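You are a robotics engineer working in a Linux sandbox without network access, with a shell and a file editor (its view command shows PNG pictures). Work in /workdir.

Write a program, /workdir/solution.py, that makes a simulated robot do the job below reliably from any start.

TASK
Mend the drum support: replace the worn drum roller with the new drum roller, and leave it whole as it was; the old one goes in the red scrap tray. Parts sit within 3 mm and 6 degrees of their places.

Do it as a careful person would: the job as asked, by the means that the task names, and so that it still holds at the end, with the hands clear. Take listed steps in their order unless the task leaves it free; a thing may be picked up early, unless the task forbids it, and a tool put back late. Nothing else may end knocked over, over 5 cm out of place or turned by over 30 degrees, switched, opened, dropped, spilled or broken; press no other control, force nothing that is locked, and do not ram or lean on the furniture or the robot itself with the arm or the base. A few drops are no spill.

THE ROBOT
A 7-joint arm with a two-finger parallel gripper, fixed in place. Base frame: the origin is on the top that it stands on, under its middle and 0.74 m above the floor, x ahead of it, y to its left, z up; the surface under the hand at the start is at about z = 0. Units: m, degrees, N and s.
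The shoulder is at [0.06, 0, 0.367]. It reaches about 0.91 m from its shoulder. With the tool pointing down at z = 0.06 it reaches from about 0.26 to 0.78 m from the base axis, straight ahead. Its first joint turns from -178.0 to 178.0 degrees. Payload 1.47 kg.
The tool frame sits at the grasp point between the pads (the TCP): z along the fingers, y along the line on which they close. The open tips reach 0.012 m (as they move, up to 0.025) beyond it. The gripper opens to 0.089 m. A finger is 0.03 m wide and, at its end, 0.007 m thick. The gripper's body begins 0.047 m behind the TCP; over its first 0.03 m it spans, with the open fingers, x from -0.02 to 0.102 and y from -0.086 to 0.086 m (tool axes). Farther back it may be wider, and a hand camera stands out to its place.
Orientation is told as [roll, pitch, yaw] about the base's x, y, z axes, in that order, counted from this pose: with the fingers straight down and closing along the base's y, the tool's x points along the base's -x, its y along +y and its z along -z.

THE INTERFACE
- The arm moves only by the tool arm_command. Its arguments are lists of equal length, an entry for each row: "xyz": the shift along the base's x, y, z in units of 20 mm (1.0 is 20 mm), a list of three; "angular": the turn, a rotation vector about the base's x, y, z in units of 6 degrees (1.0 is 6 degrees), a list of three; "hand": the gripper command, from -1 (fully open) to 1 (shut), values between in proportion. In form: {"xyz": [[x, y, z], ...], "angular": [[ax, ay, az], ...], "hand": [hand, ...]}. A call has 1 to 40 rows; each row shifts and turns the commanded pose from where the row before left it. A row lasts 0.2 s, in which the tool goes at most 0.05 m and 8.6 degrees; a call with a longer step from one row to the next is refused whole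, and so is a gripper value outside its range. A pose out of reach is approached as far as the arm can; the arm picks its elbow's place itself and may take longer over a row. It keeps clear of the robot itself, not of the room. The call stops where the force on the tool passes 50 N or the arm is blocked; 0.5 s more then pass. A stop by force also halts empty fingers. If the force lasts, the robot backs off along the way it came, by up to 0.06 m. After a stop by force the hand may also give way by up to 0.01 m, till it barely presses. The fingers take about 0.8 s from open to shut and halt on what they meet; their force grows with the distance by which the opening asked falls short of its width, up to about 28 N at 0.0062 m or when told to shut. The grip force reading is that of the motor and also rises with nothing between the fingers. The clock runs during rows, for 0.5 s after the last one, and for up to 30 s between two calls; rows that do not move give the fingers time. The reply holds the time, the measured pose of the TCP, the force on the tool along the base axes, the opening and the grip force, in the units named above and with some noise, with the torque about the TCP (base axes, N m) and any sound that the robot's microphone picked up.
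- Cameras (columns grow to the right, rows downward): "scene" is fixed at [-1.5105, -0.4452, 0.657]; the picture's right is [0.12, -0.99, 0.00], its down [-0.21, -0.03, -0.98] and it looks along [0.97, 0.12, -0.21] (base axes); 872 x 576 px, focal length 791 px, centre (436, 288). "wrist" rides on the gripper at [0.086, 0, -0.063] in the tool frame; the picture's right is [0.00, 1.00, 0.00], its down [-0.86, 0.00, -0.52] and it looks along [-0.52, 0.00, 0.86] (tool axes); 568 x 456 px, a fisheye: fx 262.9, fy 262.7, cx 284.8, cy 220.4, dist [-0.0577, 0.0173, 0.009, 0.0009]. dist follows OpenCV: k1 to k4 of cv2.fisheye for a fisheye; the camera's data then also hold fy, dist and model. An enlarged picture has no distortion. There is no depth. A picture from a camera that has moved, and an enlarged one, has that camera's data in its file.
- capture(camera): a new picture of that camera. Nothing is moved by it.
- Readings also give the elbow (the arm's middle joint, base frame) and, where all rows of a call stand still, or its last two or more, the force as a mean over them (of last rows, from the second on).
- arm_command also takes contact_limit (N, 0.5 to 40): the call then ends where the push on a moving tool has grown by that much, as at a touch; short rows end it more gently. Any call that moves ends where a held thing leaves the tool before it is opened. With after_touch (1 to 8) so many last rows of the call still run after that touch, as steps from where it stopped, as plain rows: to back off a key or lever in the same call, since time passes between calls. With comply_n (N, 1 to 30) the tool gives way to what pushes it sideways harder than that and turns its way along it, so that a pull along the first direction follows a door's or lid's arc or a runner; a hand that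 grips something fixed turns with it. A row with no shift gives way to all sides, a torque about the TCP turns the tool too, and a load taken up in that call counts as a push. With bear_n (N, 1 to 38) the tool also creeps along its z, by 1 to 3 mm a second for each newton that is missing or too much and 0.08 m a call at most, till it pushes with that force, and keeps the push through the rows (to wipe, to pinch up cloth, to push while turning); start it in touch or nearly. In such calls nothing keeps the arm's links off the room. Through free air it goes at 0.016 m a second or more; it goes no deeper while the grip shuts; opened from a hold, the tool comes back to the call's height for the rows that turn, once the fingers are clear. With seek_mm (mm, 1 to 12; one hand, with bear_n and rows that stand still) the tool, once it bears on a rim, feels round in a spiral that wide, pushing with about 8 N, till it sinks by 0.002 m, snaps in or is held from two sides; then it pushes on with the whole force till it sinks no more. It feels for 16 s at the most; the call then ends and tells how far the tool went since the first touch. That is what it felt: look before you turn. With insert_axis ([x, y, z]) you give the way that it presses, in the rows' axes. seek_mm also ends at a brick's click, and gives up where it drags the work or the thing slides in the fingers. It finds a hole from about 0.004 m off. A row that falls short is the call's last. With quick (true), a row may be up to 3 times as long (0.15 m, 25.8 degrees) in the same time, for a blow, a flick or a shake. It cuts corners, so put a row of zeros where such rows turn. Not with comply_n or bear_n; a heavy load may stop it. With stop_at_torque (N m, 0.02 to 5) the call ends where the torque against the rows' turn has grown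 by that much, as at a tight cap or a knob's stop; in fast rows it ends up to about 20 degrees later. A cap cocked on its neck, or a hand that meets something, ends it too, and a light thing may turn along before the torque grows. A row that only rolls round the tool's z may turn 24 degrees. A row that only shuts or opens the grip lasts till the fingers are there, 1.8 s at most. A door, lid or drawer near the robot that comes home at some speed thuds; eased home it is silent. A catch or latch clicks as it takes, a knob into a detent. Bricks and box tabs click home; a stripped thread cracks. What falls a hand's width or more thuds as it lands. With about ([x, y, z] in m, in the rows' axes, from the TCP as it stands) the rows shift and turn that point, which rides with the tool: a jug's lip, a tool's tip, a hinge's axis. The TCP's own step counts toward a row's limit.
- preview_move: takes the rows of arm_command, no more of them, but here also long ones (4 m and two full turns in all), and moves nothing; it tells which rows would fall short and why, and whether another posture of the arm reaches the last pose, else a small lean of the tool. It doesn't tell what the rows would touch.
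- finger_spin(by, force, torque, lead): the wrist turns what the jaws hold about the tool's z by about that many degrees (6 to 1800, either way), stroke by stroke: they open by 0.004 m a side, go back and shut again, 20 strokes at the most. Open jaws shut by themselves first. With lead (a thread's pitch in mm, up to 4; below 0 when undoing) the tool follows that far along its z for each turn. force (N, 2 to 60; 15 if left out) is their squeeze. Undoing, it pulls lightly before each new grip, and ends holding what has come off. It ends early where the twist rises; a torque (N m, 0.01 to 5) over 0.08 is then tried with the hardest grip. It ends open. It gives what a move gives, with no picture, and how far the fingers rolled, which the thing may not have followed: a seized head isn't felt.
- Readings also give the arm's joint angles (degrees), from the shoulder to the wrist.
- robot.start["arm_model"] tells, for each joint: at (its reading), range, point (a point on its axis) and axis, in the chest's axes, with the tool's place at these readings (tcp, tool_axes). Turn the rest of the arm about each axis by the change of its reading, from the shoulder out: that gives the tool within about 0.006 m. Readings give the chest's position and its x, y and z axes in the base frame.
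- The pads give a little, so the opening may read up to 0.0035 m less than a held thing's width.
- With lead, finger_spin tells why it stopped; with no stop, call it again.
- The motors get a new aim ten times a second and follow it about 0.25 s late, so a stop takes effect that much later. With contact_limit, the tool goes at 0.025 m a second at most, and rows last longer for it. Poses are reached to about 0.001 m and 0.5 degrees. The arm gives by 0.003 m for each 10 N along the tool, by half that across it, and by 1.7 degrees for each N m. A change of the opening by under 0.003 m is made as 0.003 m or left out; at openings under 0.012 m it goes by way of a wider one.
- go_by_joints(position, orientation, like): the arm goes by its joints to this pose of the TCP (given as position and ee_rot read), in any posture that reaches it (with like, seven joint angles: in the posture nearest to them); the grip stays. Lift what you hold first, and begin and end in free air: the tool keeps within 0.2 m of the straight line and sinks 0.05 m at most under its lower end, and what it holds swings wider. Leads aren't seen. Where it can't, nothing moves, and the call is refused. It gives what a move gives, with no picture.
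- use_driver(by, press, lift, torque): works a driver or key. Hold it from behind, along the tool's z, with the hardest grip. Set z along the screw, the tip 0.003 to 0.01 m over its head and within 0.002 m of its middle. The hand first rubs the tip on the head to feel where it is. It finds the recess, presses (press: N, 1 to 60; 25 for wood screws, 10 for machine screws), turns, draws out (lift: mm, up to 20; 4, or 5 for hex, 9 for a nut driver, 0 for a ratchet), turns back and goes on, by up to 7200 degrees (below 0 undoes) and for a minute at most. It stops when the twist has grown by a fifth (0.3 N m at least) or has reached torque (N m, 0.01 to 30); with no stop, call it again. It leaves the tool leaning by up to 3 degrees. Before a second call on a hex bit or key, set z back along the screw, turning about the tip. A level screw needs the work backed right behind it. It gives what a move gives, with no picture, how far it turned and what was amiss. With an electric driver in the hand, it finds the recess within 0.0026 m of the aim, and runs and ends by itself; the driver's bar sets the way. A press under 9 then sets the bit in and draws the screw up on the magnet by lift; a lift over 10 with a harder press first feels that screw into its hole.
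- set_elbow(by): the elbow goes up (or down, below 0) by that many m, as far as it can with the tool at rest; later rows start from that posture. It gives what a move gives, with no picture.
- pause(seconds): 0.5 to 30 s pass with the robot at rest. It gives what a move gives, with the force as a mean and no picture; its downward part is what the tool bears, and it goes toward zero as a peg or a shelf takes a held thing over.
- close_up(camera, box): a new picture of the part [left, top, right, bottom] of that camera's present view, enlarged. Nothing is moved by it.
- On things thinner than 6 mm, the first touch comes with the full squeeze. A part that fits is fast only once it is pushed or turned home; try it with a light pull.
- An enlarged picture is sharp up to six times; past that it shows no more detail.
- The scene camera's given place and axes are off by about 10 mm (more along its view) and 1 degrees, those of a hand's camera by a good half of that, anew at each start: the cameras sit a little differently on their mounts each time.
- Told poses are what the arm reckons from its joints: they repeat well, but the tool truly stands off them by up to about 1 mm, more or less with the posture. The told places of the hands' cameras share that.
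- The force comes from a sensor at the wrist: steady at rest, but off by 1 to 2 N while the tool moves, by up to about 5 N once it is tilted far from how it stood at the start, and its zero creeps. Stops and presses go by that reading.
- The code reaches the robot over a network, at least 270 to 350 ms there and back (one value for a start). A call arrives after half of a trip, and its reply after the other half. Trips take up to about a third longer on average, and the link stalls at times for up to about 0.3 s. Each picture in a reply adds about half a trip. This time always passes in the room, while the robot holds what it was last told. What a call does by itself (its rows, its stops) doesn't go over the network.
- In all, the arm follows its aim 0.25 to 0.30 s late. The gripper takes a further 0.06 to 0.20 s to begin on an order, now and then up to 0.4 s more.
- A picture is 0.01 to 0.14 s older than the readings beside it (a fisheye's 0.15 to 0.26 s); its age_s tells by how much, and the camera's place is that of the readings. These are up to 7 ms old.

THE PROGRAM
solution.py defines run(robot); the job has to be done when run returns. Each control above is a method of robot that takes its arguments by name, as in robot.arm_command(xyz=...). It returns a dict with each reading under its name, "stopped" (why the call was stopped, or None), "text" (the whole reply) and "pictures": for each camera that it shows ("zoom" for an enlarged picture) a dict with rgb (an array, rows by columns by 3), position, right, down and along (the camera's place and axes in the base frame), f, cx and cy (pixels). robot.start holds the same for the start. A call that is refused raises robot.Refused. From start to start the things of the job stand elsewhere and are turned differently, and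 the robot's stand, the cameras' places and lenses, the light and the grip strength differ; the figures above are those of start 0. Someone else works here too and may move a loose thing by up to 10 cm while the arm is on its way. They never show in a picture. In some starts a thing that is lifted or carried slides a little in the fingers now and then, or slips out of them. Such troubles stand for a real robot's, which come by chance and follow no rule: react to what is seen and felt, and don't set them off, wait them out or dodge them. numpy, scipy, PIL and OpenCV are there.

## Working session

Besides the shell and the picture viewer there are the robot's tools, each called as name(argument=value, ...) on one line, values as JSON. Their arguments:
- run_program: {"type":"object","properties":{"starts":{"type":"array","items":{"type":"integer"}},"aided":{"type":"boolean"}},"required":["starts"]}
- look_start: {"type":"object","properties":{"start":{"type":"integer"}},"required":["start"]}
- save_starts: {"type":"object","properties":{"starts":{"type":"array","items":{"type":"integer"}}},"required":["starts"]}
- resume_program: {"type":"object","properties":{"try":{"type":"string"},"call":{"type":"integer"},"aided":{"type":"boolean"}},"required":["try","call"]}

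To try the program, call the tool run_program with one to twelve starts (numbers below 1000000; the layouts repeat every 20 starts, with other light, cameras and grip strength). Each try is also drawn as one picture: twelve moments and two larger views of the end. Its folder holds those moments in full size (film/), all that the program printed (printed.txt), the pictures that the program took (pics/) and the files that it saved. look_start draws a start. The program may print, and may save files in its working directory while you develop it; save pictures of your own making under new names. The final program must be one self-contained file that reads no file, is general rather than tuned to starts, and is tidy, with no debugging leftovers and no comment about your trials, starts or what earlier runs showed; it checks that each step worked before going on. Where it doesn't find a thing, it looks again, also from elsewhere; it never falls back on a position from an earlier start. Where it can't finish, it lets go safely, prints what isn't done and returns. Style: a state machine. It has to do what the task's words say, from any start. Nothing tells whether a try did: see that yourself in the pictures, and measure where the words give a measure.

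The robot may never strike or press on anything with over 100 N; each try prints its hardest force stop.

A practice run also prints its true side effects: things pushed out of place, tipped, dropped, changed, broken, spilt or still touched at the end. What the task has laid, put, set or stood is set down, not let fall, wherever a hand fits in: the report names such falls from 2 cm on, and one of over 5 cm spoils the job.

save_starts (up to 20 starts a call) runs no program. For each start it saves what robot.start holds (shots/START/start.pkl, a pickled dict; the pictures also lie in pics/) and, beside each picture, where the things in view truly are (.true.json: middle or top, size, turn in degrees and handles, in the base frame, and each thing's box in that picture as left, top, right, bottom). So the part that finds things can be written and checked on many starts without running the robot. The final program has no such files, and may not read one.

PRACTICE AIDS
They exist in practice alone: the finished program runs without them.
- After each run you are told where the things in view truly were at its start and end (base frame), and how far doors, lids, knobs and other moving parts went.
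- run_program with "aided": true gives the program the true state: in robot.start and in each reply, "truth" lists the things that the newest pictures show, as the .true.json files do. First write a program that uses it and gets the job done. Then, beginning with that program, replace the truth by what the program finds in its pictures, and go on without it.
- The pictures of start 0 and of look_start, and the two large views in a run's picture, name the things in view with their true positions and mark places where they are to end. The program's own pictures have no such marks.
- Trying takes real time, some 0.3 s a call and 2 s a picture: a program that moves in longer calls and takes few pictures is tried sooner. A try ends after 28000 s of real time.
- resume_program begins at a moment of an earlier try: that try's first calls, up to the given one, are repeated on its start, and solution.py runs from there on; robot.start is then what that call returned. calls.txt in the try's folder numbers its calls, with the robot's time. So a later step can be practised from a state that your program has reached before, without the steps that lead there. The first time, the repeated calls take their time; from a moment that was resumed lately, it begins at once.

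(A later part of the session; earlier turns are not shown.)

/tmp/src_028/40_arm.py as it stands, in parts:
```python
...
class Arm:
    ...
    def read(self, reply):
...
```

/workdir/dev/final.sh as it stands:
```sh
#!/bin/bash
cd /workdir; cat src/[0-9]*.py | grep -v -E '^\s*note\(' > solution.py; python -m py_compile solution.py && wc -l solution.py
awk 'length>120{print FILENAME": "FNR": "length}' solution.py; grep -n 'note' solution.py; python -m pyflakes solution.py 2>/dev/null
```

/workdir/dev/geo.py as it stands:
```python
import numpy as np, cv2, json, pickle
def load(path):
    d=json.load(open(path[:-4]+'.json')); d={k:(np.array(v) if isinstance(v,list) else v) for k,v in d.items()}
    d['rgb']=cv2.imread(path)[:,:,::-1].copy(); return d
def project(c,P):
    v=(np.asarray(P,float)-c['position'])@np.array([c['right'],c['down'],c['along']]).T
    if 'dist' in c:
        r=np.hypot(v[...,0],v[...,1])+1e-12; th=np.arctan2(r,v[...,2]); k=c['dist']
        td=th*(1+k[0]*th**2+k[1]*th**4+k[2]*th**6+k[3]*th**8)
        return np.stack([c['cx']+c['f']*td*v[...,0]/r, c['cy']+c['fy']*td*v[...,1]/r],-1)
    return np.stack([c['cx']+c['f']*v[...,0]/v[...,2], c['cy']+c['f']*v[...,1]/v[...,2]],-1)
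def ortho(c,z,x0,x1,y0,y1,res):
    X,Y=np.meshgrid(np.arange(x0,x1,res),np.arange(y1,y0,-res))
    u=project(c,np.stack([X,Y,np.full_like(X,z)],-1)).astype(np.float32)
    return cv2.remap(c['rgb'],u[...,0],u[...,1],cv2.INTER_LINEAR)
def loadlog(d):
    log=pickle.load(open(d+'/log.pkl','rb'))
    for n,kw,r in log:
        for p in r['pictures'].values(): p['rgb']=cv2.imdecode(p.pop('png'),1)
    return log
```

View /tmp/a.png

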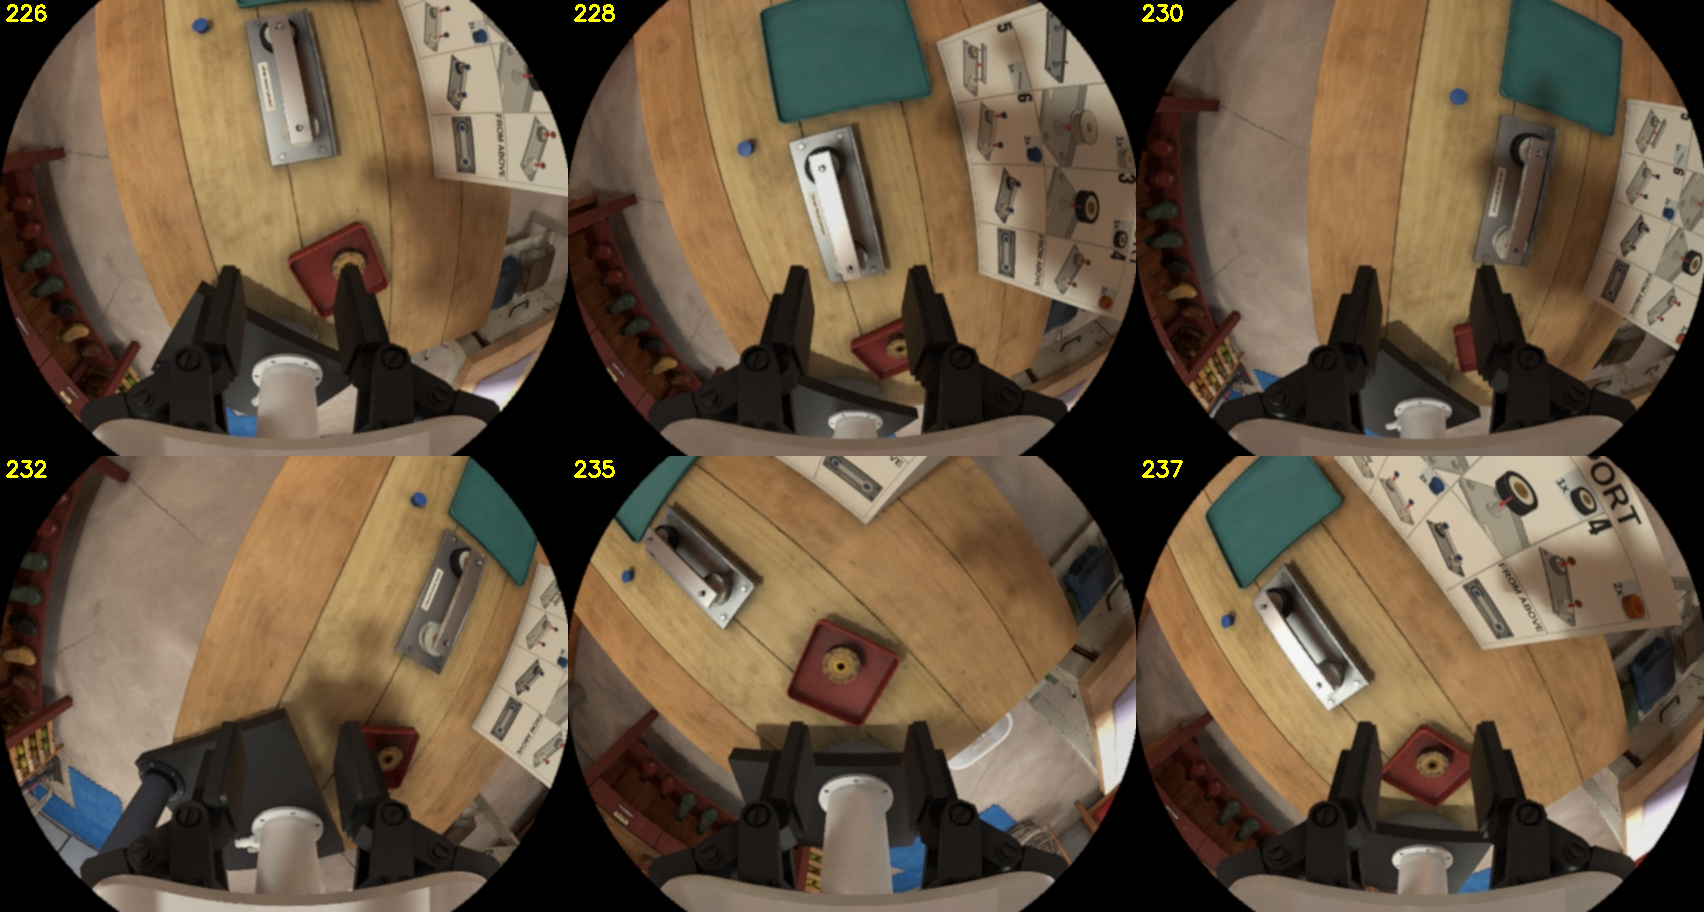

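```bash
cd /workdir; python - <<'E'
exec(open('/tmp/lib.py').read())
log=loadlog('/workdir/runs/033_start4'); seen=set()
for i,(n,kw,r) in enumerate(log):
    if i>215 and r.get('truth'):
        t=r['truth']; t=sum(t.values(),[]) if isinstance(t,dict) else t
        for x in t:
            if 'cap' in str(x.get('name')):
                k=tuple(np.round(x.get('middle',[0]),2))
                if k not in seen: seen.add(k); print(i,x)
print(log[222][2]['position'], [log[i][2].get('heard') for i in range(220,227)])
E
```

```text
216 {'name': 'axle cap', 'centre': [0.469, 0.453, 0.01], 'size': [0.026, 0.026, 0.02], 'yaw': -136.0, 'tilt': 0, 'foot_top_z': [0.0, 0.02]}
[0.3429, 0.1973, 0.1187] [None, None, None, None, None, None, None]
```

```bash
cd /workdir; dev/final.sh; grep -n -E "pickle|open\(|truth|imwrite|trial|TODO|debug" solution.py; cp solution.py /tmp/final_034.py; cp -r src /tmp/src_034
```

```text
1374 solution.py
```

run_program(starts=[90,91,93,94,95,96,97,98,99,100,101,102])

```text
start 90: the program ran to its end; ended at 431 s after 278 calls; force stops 0; side effects: none; picture: runs/034_start90/film.png
truly, at the start (base frame, m): support bracket middle [0.38, 0.278, 0.037], turned -142.0 degrees; new drum roller middle [0.655, 0.534, 0.016], turned -128.0 degrees; idler pulley middle [0.321, 0.232, 0.028], turned -142.0 degrees; keeper bar middle [0.38, 0.278, 0.057], turned -142.0 degrees; axle cap middle [0.44, 0.324, 0.073], turned -142.0 degrees; axle cap middle [0.321, 0.232, 0.073], turned -142.0 degrees; worn drum roller middle [0.44, 0.324, 0.028], turned -142.0 degrees; red scrap tray top [0.225, 0.081, 0.004], turned -105.0 degrees; drum support leaflet middle [0.681, 0.102, 0.133], turned -136.0 degrees; scrap tray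 middle [0.225, 0.081, 0.015], turned -105.0 degrees
truly, at the end (base frame, m): support bracket middle [0.38, 0.277, 0.037], turned -142.0 degrees; new drum roller middle [0.44, 0.323, 0.028], turned -154.0 degrees; idler pulley middle [0.321, 0.232, 0.028], turned -142.0 degrees; keeper bar middle [0.381, 0.278, 0.057], turned -143.0 degrees; axle cap middle [0.44, 0.323, 0.073], turned -142.0 degrees; axle cap middle [0.321, 0.231, 0.073], turned -142.0 degrees; worn drum roller middle [0.243, 0.088, 0.016], turned -155.0 degrees; red scrap tray top [0.225, 0.081, 0.004], turned -105.0 degrees; drum support leaflet middle [0.681, 0.102, 0.133], turned -136.0 degrees; spares tray middle [0.672, 0.457, 0.007], turned -128.0 degrees; scrap tray middle [0.225, 0.081, 0.015], turned -105.0 degrees
new roller, insert: it does not go down to its seat
The roller is replaced.

start 91: the program ran to its end; ended at 396 s after 248 calls; force stops 0; side effects: none; picture: runs/034_start91/film.png
truly, at the start (base frame, m): support bracket middle [0.508, -0.042, 0.037], turned 151.0 degrees; new drum roller middle [0.841, -0.036, 0.016], turned -178.0 degrees; idler pulley middle [0.443, -0.006, 0.028], turned 151.0 degrees; keeper bar middle [0.508, -0.042, 0.057], turned 151.0 degrees; axle cap middle [0.574, -0.079, 0.073], turned 151.0 degrees; axle cap middle [0.443, -0.006, 0.073], turned 151.0 degrees; worn drum roller middle [0.574, -0.079, 0.028], turned 151.0 degrees; red scrap tray top [0.269, -0.051, 0.004], turned 178.0 degrees; scrap tray middle [0.269, -0.051, 0.015], turned 178.0 degrees
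truly, at the end (base frame, m): support bracket middle [0.508, -0.042, 0.037], turned 151.0 degrees; new drum roller middle [0.574, -0.078, 0.028], turned 156.0 degrees; idler pulley middle [0.443, -0.006, 0.028], turned 151.0 degrees; keeper bar middle [0.509, -0.042, 0.057], turned 151.0 degrees; axle cap middle [0.574, -0.079, 0.073], turned 150.0 degrees; axle cap middle [0.443, -0.006, 0.073], turned 151.0 degrees; worn drum roller middle [0.294, -0.053, 0.016], turned 168.0 degrees; red scrap tray top [0.269, -0.051, 0.004], turned 178.0 degrees; drum support leaflet middle [0.539, -0.367, 0.133], turned -178.0 degrees; spares tray middle [0.793, -0.097, 0.007], turned -178.0 degrees; scrap tray middle [0.269, -0.051, 0.015], turned 178.0 degrees
keeper bar, locate: it is not where it was expected
The roller is replaced.

start 93: the program ran to its end; ended at 434 s after 262 calls; force stops 0; side effects: none; picture: runs/034_start93/film.png
truly, at the start (base frame, m): support bracket middle [0.376, 0.233, 0.037], turned 6.0 degrees; new drum roller middle [0.01, 0.235, 0.016], turned 0.0 degrees; idler pulley middle [0.45, 0.241, 0.028], turned 6.0 degrees; keeper bar middle [0.376, 0.233, 0.057], turned 6.0 degrees; axle cap middle [0.301, 0.225, 0.073], turned 6.0 degrees; axle cap middle [0.45, 0.241, 0.073], turned 6.0 degrees; worn drum roller middle [0.301, 0.225, 0.028], turned 6.0 degrees; red scrap tray top [0.651, 0.264, 0.004], turned -5.0 degrees; drum support leaflet middle [0.29, 0.554, 0.133], turned -3.0 degrees
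truly, at the end (base frame, m): support bracket middle [0.376, 0.233, 0.037], turned 6.0 degrees; new drum roller middle [0.301, 0.225, 0.028], turned -84.0 degrees; idler pulley middle [0.45, 0.241, 0.028], turned 6.0 degrees; keeper bar middle [0.375, 0.233, 0.057], turned 6.0 degrees; axle cap middle [0.301, 0.225, 0.073], turned 8.0 degrees; axle cap middle [0.45, 0.241, 0.073], turned 7.0 degrees; worn drum roller middle [0.649, 0.267, 0.016], turned 26.0 degrees; red scrap tray top [0.652, 0.264, 0.004], turned -5.0 degrees; spares tray middle [0.06, 0.295, 0.007], turned 0.0 degrees; drum support leaflet middle [0.29, 0.554, 0.133], turned -3.0 degrees; scrap tray middle [0.652, 0.264, 0.015], turned -5.0 degrees
spacer, locate: it is not where it was expected
The roller is replaced.

start 94: the program ran to its end; ended at 411 s after 257 calls; force stops 0; side effects: none; picture: runs/034_start94/film.png
truly, at the start (base frame, m): support bracket middle [0.45, -0.141, 0.037], turned 155.0 degrees; new drum roller middle [0.785, -0.134, 0.016], turned 178.0 degrees; idler pulley middle [0.382, -0.11, 0.028], turned 155.0 degrees; keeper bar middle [0.45, -0.141, 0.057], turned 155.0 degrees; axle spacer middle [0.518, -0.172, 0.046], turned 155.0 degrees; axle spacer middle [0.382, -0.11, 0.046], turned 155.0 degrees; axle cap middle [0.518, -0.172, 0.073], turned 155.0 degrees; axle cap middle [0.382, -0.11, 0.073], turned 155.0 degrees; worn drum roller middle [0.518, -0.172, 0.028], turned 155.0 degrees; red scrap tray top [0.199, -0.147, 0.004], turned 172.0 degrees; scrap tray middle [0.199, -0.147, 0.015], turned 172.0 degrees
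truly, at the end (base frame, m): support bracket middle [0.45, -0.141, 0.037], turned 155.0 degrees; new drum roller middle [0.517, -0.172, 0.028], turned 164.0 degrees; idler pulley middle [0.382, -0.109, 0.028], turned 155.0 degrees; keeper bar middle [0.45, -0.14, 0.057], turned 155.0 degrees; axle spacer middle [0.518, -0.172, 0.046], turned 155.0 degrees; axle spacer middle [0.382, -0.109, 0.046], turned 155.0 degrees; axle cap middle [0.518, -0.172, 0.073], turned 156.0 degrees; axle cap middle [0.382, -0.109, 0.073], turned 156.0 degrees; worn drum roller middle [0.212, -0.157, 0.016], turned 135.0 degrees; red scrap tray top [0.199, -0.147, 0.004], turned 172.0 degrees; drum support leaflet middle [0.495, -0.451, 0.133], turned 176.0 degrees; spares tray middle [0.733, -0.192, 0.007], turned 178.0 degrees; scrap tray middle [0.199, -0.147, 0.015], turned 172.0 degrees
The roller is replaced.

start 95: the program ran to its end; ended at 380 s after 236 calls; force stops 0; side effects: none; picture: runs/034_start95/film.png
truly, at the start (base frame, m): support bracket middle [0.436, 0.268, 0.037], turned -6.0 degrees; new drum roller middle [0.117, 0.24, 0.016], turned 17.0 degrees; idler pulley middle [0.51, 0.259, 0.028], turned -6.0 degrees; keeper bar middle [0.436, 0.268, 0.057], turned -6.0 degrees; axle cap middle [0.361, 0.276, 0.073], turned -6.0 degrees; axle cap middle [0.51, 0.259, 0.073], turned -6.0 degrees; worn drum roller middle [0.361, 0.276, 0.028], turned -6.0 degrees; red scrap tray top [0.714, 0.251, 0.004], turned 3.0 degrees; spares tray middle [0.147, 0.312, 0.007], turned 17.0 degrees; drum support leaflet middle [0.444, 0.581, 0.133], turned 0.0 degrees
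truly, at the end (base frame, m): support bracket middle [0.435, 0.268, 0.037], turned -6.0 degrees; new drum roller middle [0.361, 0.276, 0.028], turned -65.0 degrees; idler pulley middle [0.51, 0.259, 0.028], turned -6.0 degrees; keeper bar middle [0.435, 0.268, 0.057], turned -6.0 degrees; axle cap middle [0.361, 0.276, 0.073], turned -5.0 degrees; axle cap middle [0.51, 0.259, 0.073], turned -6.0 degrees; worn drum roller middle [0.694, 0.245, 0.016], turned 22.0 degrees; red scrap tray top [0.714, 0.251, 0.004], turned 3.0 degrees; spares tray middle [0.148, 0.312, 0.007], turned 17.0 degrees; drum support leaflet middle [0.444, 0.581, 0.133], turned 0.0 degrees; scrap tray middle [0.714, 0.251, 0.015], turned 3.0 degrees
truly, parts that move: brown mailing carton back wall turns from 90 (shut) to 0 (open) degrees: 178 at the start, 178 to 178 on the way, 178 at the end
The roller is replaced.

start 96: the program ran to its end; ended at 399 s after 237 calls; force stops 0; side effects: none; picture: runs/034_start96/film.png
truly, at the start (base frame, m): support bracket middle [0.525, -0.196, 0.037], turned 156.0 degrees; new drum roller middle [0.84, -0.185, 0.016], turned -180.0 degrees; idler pulley middle [0.457, -0.166, 0.028], turned 156.0 degrees; keeper bar middle [0.525, -0.196, 0.057], turned 156.0 degrees; axle cap middle [0.594, -0.227, 0.073], turned 156.0 degrees; axle cap middle [0.457, -0.166, 0.073], turned 156.0 degrees; worn drum roller middle [0.594, -0.227, 0.028], turned 156.0 degrees; red scrap tray top [0.234, -0.196, 0.004], turned -143.0 degrees; scrap tray middle [0.234, -0.196, 0.015], turned -143.0 degrees; drum support leaflet middle [0.499, -0.511, 0.133], turned 176.0 degrees
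truly, at the end (base frame, m): support bracket middle [0.525, -0.196, 0.037], turned 156.0 degrees; new drum roller middle [0.594, -0.227, 0.028], turned 169.0 degrees; idler pulley middle [0.456, -0.165, 0.028], turned 156.0 degrees; keeper bar middle [0.525, -0.196, 0.057], turned 156.0 degrees; axle cap middle [0.593, -0.226, 0.073], turned 156.0 degrees; axle cap middle [0.456, -0.165, 0.073], turned 157.0 degrees; worn drum roller middle [0.233, -0.196, 0.016], turned 132.0 degrees; red scrap tray top [0.234, -0.196, 0.004], turned -143.0 degrees; spares tray middle [0.79, -0.245, 0.007], turned 180.0 degrees; drum support leaflet middle [0.499, -0.511, 0.133], turned 176.0 degrees; scrap tray middle [0.234, -0.196, 0.015], turned -143.0 degrees
The roller is replaced.

start 97: the program ran to its end; ended at 409 s after 238 calls; force stops 0; side effects: none; picture: runs/034_start97/film.png
truly, at the start (base frame, m): support bracket middle [0.489, -0.096, 0.037], turned -176.0 degrees; new drum roller middle [0.84, -0.085, 0.016], turned -180.0 degrees; idler pulley middle [0.414, -0.102, 0.028], turned -176.0 degrees; keeper bar middle [0.489, -0.096, 0.057], turned -176.0 degrees; axle spacer middle [0.414, -0.102, 0.046], turned -176.0 degrees; axle cap middle [0.564, -0.091, 0.073], turned -176.0 degrees; axle cap middle [0.414, -0.102, 0.073], turned -176.0 degrees; worn drum roller middle [0.564, -0.091, 0.028], turned -176.0 degrees; red scrap tray top [0.245, -0.119, 0.004], turned 178.0 degrees
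truly, at the end (base frame, m): support bracket middle [0.489, -0.096, 0.037], turned -176.0 degrees; new drum roller middle [0.564, -0.091, 0.028], turned -170.0 degrees; idler pulley middle [0.414, -0.102, 0.028], turned -176.0 degrees; keeper bar middle [0.489, -0.096, 0.057], turned -176.0 degrees; axle cap middle [0.564, -0.091, 0.073], turned -175.0 degrees; axle cap middle [0.414, -0.102, 0.073], turned -175.0 degrees; worn drum roller middle [0.263, -0.129, 0.016], turned 148.0 degrees; red scrap tray top [0.245, -0.119, 0.004], turned 178.0 degrees; spares tray middle [0.79, -0.145, 0.007], turned 180.0 degrees; drum support leaflet middle [0.556, -0.404, 0.133], turned -173.0 degrees; scrap tray middle [0.245, -0.119, 0.015], turned 178.0 degrees
The roller is replaced.

start 98: the program ran to its end; ended at 393 s after 232 calls; force stops 0; side effects: none; picture: runs/034_start98/film.png
truly, at the start (base frame, m): support bracket middle [0.462, -0.275, 0.037], turned 176.0 degrees; new drum roller middle [0.785, -0.233, 0.016], turned -179.0 degrees; idler pulley middle [0.387, -0.27, 0.028], turned 176.0 degrees; keeper bar middle [0.462, -0.275, 0.057], turned 176.0 degrees; axle cap middle [0.537, -0.28, 0.073], turned 176.0 degrees; axle cap middle [0.387, -0.27, 0.073], turned 176.0 degrees; worn drum roller middle [0.537, -0.28, 0.028], turned 176.0 degrees; red scrap tray top [0.148, -0.266, 0.004], turned 167.0 degrees
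truly, at the end (base frame, m): support bracket middle [0.462, -0.275, 0.037], turned 176.0 degrees; new drum roller middle [0.537, -0.28, 0.028], turned -165.0 degrees; idler pulley middle [0.387, -0.27, 0.028], turned 176.0 degrees; keeper bar middle [0.463, -0.275, 0.057], turned 176.0 degrees; axle cap middle [0.537, -0.28, 0.073], turned 176.0 degrees; axle cap middle [0.387, -0.27, 0.073], turned 176.0 degrees; worn drum roller middle [0.148, -0.267, 0.016], turned 109.0 degrees; red scrap tray top [0.148, -0.266, 0.004], turned 167.0 degrees; spares tray middle [0.736, -0.294, 0.007], turned -179.0 degrees; drum support leaflet middle [0.484, -0.556, 0.133], turned -175.0 degrees
The roller is replaced.

start 99: the program ran to its end; ended at 393 s after 243 calls; force stops 0; side effects: none; picture: runs/034_start99/film.png
truly, at the start (base frame, m): support bracket middle [0.487, 0.229, 0.037], turned 17.0 degrees; new drum roller middle [0.12, 0.234, 0.016], turned 2.0 degrees; idler pulley middle [0.559, 0.251, 0.028], turned 17.0 degrees; keeper bar middle [0.487, 0.229, 0.057], turned 17.0 degrees; axle cap middle [0.415, 0.207, 0.073], turned 17.0 degrees; axle cap middle [0.559, 0.251, 0.073], turned 17.0 degrees; worn drum roller middle [0.415, 0.207, 0.028], turned 17.0 degrees; red scrap tray top [0.71, 0.265, 0.004], turned 0.0 degrees
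truly, at the end (base frame, m): support bracket middle [0.487, 0.226, 0.037], turned 17.0 degrees; new drum roller middle [0.415, 0.205, 0.028], turned -56.0 degrees; idler pulley middle [0.558, 0.248, 0.028], turned 17.0 degrees; keeper bar middle [0.487, 0.227, 0.057], turned 17.0 degrees; axle cap middle [0.415, 0.205, 0.073], turned 17.0 degrees; axle cap middle [0.559, 0.248, 0.073], turned 17.0 degrees; worn drum roller middle [0.689, 0.261, 0.016], turned 22.0 degrees; spares tray middle [0.168, 0.296, 0.007], turned 2.0 degrees; drum support leaflet middle [0.433, 0.554, 0.133], turned 5.0 degrees; scrap tray middle [0.71, 0.265, 0.015], turned 0.0 degrees
truly, parts that move: brown mailing carton right bottom flap turns from 90 (shut) to 0 (open) degrees: -0 at the start, -0 to -0 on the way, -0 at the end; brown mailing carton back wall turns from 90 (shut) to 0 (open) degrees: 178 at the start, 178 to 178 on the way, 178 at the end; brown mailing carton back top flap turns from 90 (shut) to 0 (open) degrees: 0 at the start, 0 to 0 on the way, 0 at the end; brown mailing carton back bottom flap turns from 90 (shut) to 0 (open) degrees: 0 at the start, 0 to 0 on the way, 0 at the end; brown mailing carton front bottom flap turns from 90 (shut) to 0 (open) degrees: 0 at the start, 0 to 0 on the way, 0 at the end; brown mailing carton left top flap turns from 90 (shut) to 0 (open) degrees: 0 at the start, 0 to 0 on the way, 0 at the end; brown mailing carton left wall turns from 90 (shut) to 0 (open) degrees: 2 at the start, 2 to 2 on the way, 2 at the end
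The roller is replaced.

start 100: the program ran to its end; ended at 384 s after 237 calls; force stops 0; side effects: none; picture: runs/034_start100/film.png
truly, at the start (base frame, m): support bracket middle [0.355, 0.234, 0.037], turned 15.0 degrees; idler pulley middle [0.427, 0.254, 0.028], turned 15.0 degrees; keeper bar middle [0.355, 0.234, 0.057], turned 15.0 degrees; axle spacer middle [0.282, 0.215, 0.046], turned 15.0 degrees; axle spacer middle [0.427, 0.254, 0.046], turned 15.0 degrees; axle cap middle [0.282, 0.215, 0.073], turned 15.0 degrees; axle cap middle [0.427, 0.254, 0.073], turned 15.0 degrees; worn drum roller middle [0.282, 0.215, 0.028], turned 15.0 degrees; red scrap tray top [0.639, 0.261, 0.004], turned -2.0 degrees
truly, at the end (base frame, m): support bracket middle [0.354, 0.233, 0.037], turned 15.0 degrees; new drum roller middle [0.282, 0.214, 0.028], turned -81.0 degrees; idler pulley middle [0.427, 0.253, 0.028], turned 15.0 degrees; keeper bar middle [0.354, 0.233, 0.057], turned 15.0 degrees; axle cap middle [0.282, 0.214, 0.073], turned 16.0 degrees; axle cap middle [0.427, 0.252, 0.073], turned 14.0 degrees; spares tray middle [0.066, 0.297, 0.007], turned -6.0 degrees; drum support leaflet middle [0.344, 0.57, 0.133], turned 0.0 degrees; scrap tray middle [0.639, 0.261, 0.015], turned -2.0 degrees
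The roller is replaced.

start 101: the program ran to its end; ended at 405 s after 246 calls; force stops 0; side effects: none; picture: runs/034_start101/film.png
truly, at the start (base frame, m): support bracket middle [0.22, -0.383, 0.037], turned 128.0 degrees; new drum roller middle [0.492, -0.616, 0.016], turned 135.0 degrees; idler pulley middle [0.174, -0.324, 0.028], turned 128.0 degrees; keeper bar middle [0.22, -0.383, 0.057], turned 128.0 degrees; axle cap middle [0.266, -0.443, 0.073], turned 128.0 degrees; axle cap middle [0.174, -0.324, 0.073], turned 128.0 degrees; worn drum roller middle [0.266, -0.443, 0.028], turned 128.0 degrees; red scrap tray top [0.065, -0.205, 0.004], turned 131.0 degrees
truly, at the end (base frame, m): support bracket middle [0.221, -0.382, 0.037], turned 128.0 degrees; new drum roller middle [0.267, -0.441, 0.028], turned 139.0 degrees; idler pulley middle [0.174, -0.323, 0.028], turned 128.0 degrees; keeper bar middle [0.221, -0.382, 0.057], turned 128.0 degrees; axle cap middle [0.267, -0.441, 0.073], turned 128.0 degrees; axle cap middle [0.174, -0.323, 0.073], turned 128.0 degrees; worn drum roller middle [0.067, -0.226, 0.016], turned 92.0 degrees; red scrap tray top [0.065, -0.205, 0.004], turned 131.0 degrees; drum support leaflet middle [0.032, -0.617, 0.133], turned 139.0 degrees; spares tray middle [0.414, -0.623, 0.007], turned 135.0 degrees; scrap tray middle [0.065, -0.205, 0.015], turned 131.0 degrees
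The roller is replaced.

start 102: the program ran to its end; ended at 390 s after 238 calls; force stops 0; side effects: none; picture: runs/034_start102/film.png
truly, at the start (base frame, m): support bracket middle [0.466, -0.167, 0.037], turned 176.0 degrees; new drum roller middle [0.837, -0.181, 0.016], turned -175.0 degrees; idler pulley middle [0.391, -0.162, 0.028], turned 176.0 degrees; keeper bar middle [0.466, -0.167, 0.057], turned 176.0 degrees; axle cap middle [0.541, -0.172, 0.073], turned 176.0 degrees; axle cap middle [0.391, -0.162, 0.073], turned 176.0 degrees; worn drum roller middle [0.541, -0.172, 0.028], turned 176.0 degrees; red scrap tray top [0.194, -0.212, 0.004], turned 172.0 degrees
truly, at the end (base frame, m): support bracket middle [0.466, -0.167, 0.037], turned 176.0 degrees; new drum roller middle [0.541, -0.172, 0.028], turned -166.0 degrees; idler pulley middle [0.391, -0.162, 0.028], turned 176.0 degrees; keeper bar middle [0.466, -0.167, 0.057], turned 176.0 degrees; axle cap middle [0.541, -0.172, 0.073], turned 177.0 degrees; axle cap middle [0.391, -0.162, 0.073], turned 176.0 degrees; worn drum roller middle [0.191, -0.212, 0.016], turned 123.0 degrees; red scrap tray top [0.194, -0.212, 0.004], turned 172.0 degrees; spares tray middle [0.792, -0.245, 0.007], turned -175.0 degrees; drum support leaflet middle [0.52, -0.513, 0.133], turned -176.0 degrees; scrap tray middle [0.194, -0.212, 0.015], turned 172.0 degrees
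The roller is replaced.
```

```bash
cd /workdir; cmp solution.py /tmp/final_034.py && echo same; for r in 100 90 91 93; do echo $r: $(ls runs/034_start$r/pics | grep png | sed 's/_zoom.png//; s/_wrist.png/w/; s/_scene.png/s/' | tr '\n' ' '); done
```

```text
same
100: 000s 000w 005w 007 010 013 015 020 030 036 042 052 059 065 075 081 087 097 103 108w 109 112 119 128 130 136 141w 142 144 153 161 163 172 179 187 189 198 203 211 213 215 224 229 237 239 256 263 265
90: 000s 000w 005w 007 010 013 015 020 030 036 042 052 059 065 075 081 087 097 103 108w 109 111 119 127 130 135 141w 142 145 152 160 162 180 185 192 200 202 211 218 225 227 236 241 249 251 253 262 267 275 277 295 303 305
91: 000s 000w 005w 007 010 013 015 020 030 036 042 052 059 065 075 081 087 097 103 108w 109 111 119 127 130 135 141w 142 145 152 160 162 171 178 186 188 197 202 206w 207 210 217 225 227 229 235 241 248 250 268 275 277
93: 000s 000w 005w 007 010 013 015 020 030 036 042 052 059 065 075 081 087 097 103 108w 109 112 119 127 130 136 141w 142 144 165 173 175 184 191 195w 196 199 206 213 216 224 230 237 240 242 250 256 263 265 281 288 290
```

```bash
cd /workdir && cmp solution.py /tmp/final_034.py && echo same && wc -l solution.py && cat /tmp/s.py && python /tmp/s.py 034_start100 130 136 198; ls
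```

```text
same
1374 solution.py
import sys,glob,cv2,numpy as np
run=sys.argv[1]; ims=[]
for n in sys.argv[2:]:
    f=glob.glob(f'/workdir/runs/{run}/pics/{n}_*.png')[0]; i=cv2.imread(f); i=cv2.resize(i,(360,int(360*i.shape[0]/i.shape[1])),interpolation=cv2.INTER_AREA)
    i=cv2.copyMakeBorder(i,0,max(0,360-i.shape[0]),0,0,0)[:360]; cv2.putText(i,n,(5,20),0,0.7,(0,255,255),2); ims.append(i)
while len(ims)%4: ims.append(ims[0]*0)
cv2.imwrite('/tmp/a.png',np.vstack([np.hstack(ims[k:k+4]) for k in range(0,len(ims),4)]))
__pycache__
dev
pics
runs
shots
solution.py
src
src_v1
start0
```

View /tmp/a.png

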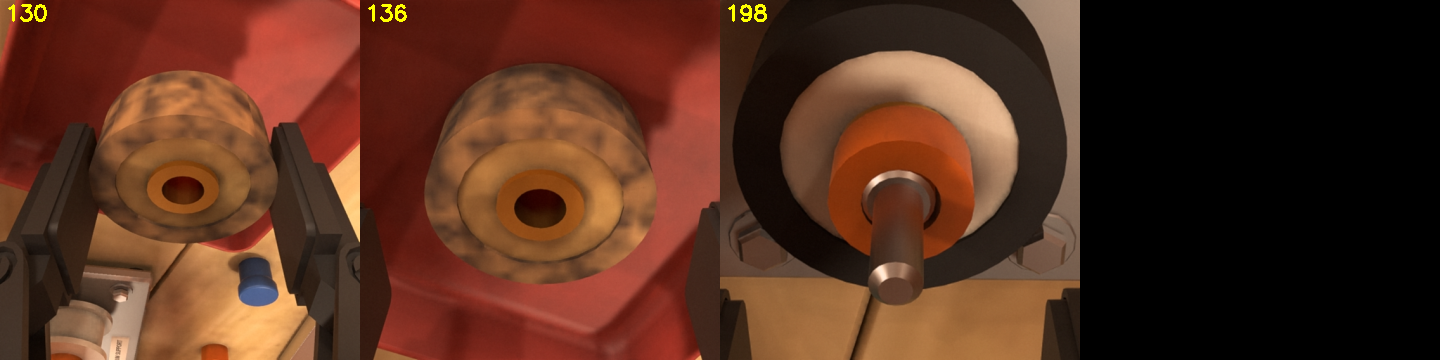

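```bash
cd /workdir && ls runs/034_start100 runs/034_start100/film && cat runs/034_start100/printed.txt; ls runs | tail -20
```

```text
runs/034_start100:
calls.txt
film
film.png
pics
printed.txt
solution.py

runs/034_start100/film:
00_0s.png
01_26s.png
02_44s.png
03_67s.png
04_90s.png
05_109s.png
06_135s.png
07_166s.png
08_215s.png
09_269s.png
10_317s.png
11_384s.png
The roller is replaced.
033_start12
033_start14
033_start17
033_start18
033_start4
033_start6
033_start8
033_start9
034_start100
034_start101
034_start102
034_start90
034_start91
034_start93
034_start94
034_start95
034_start96
034_start97
034_start98
034_start99
```

```bash
cd /workdir && python /tmp/s.py 034_start91 202 206 207 && cp /tmp/a.png /tmp/a91.png; python /tmp/s.py 034_start93 191 195 196 && cp /tmp/a.png /tmp/a93.png; python /tmp/s.py 034_start90 162 180 185 && cp /tmp/a.png /tmp/a90.png; python -c "
import cv2,numpy as np
cv2.imwrite('/tmp/b.png',np.vstack([cv2.imread('/tmp/a%d.png'%k) for k in (90,91,93)]))"; for s in 90 91 93; do echo == $s; cat runs/034_start$s/printed.txt; done; grep -n -i -E "start [0-9]|trial|debug|truth|open\(|pickle|imwrite" solution.py
```

```text
== 90
new roller, insert: it does not go down to its seat
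The roller is replaced.
== 91
keeper bar, locate: it is not where it was expected
The roller is replaced.
== 93
spacer, locate: it is not where it was expected
The roller is replaced.
```

View /tmp/b.png

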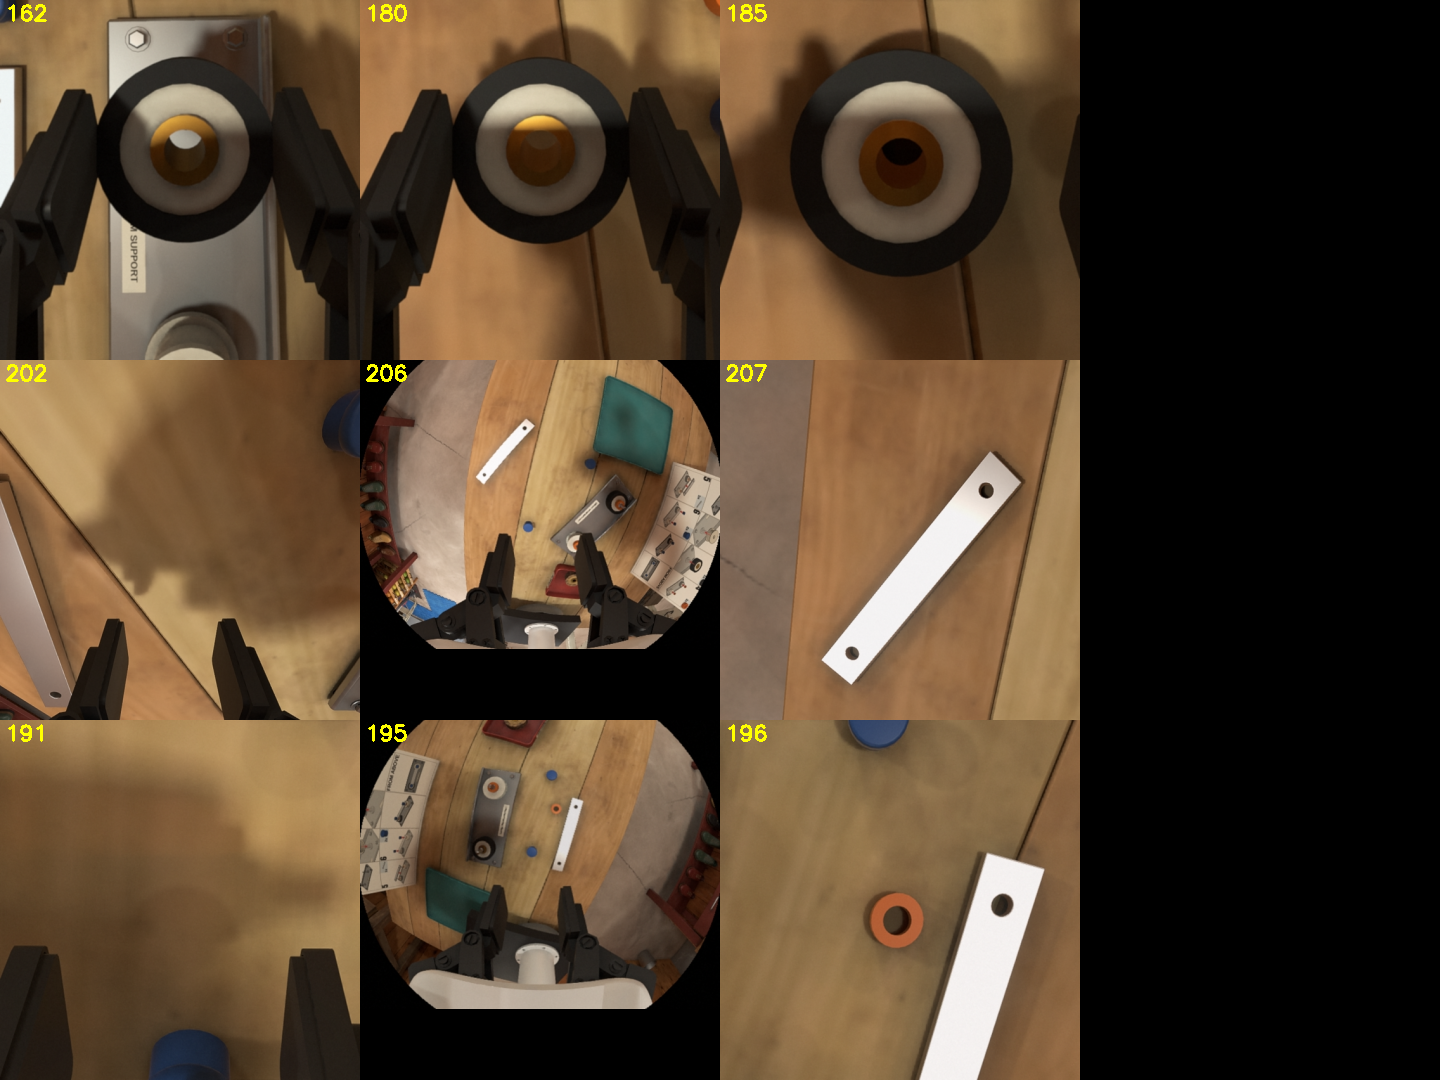

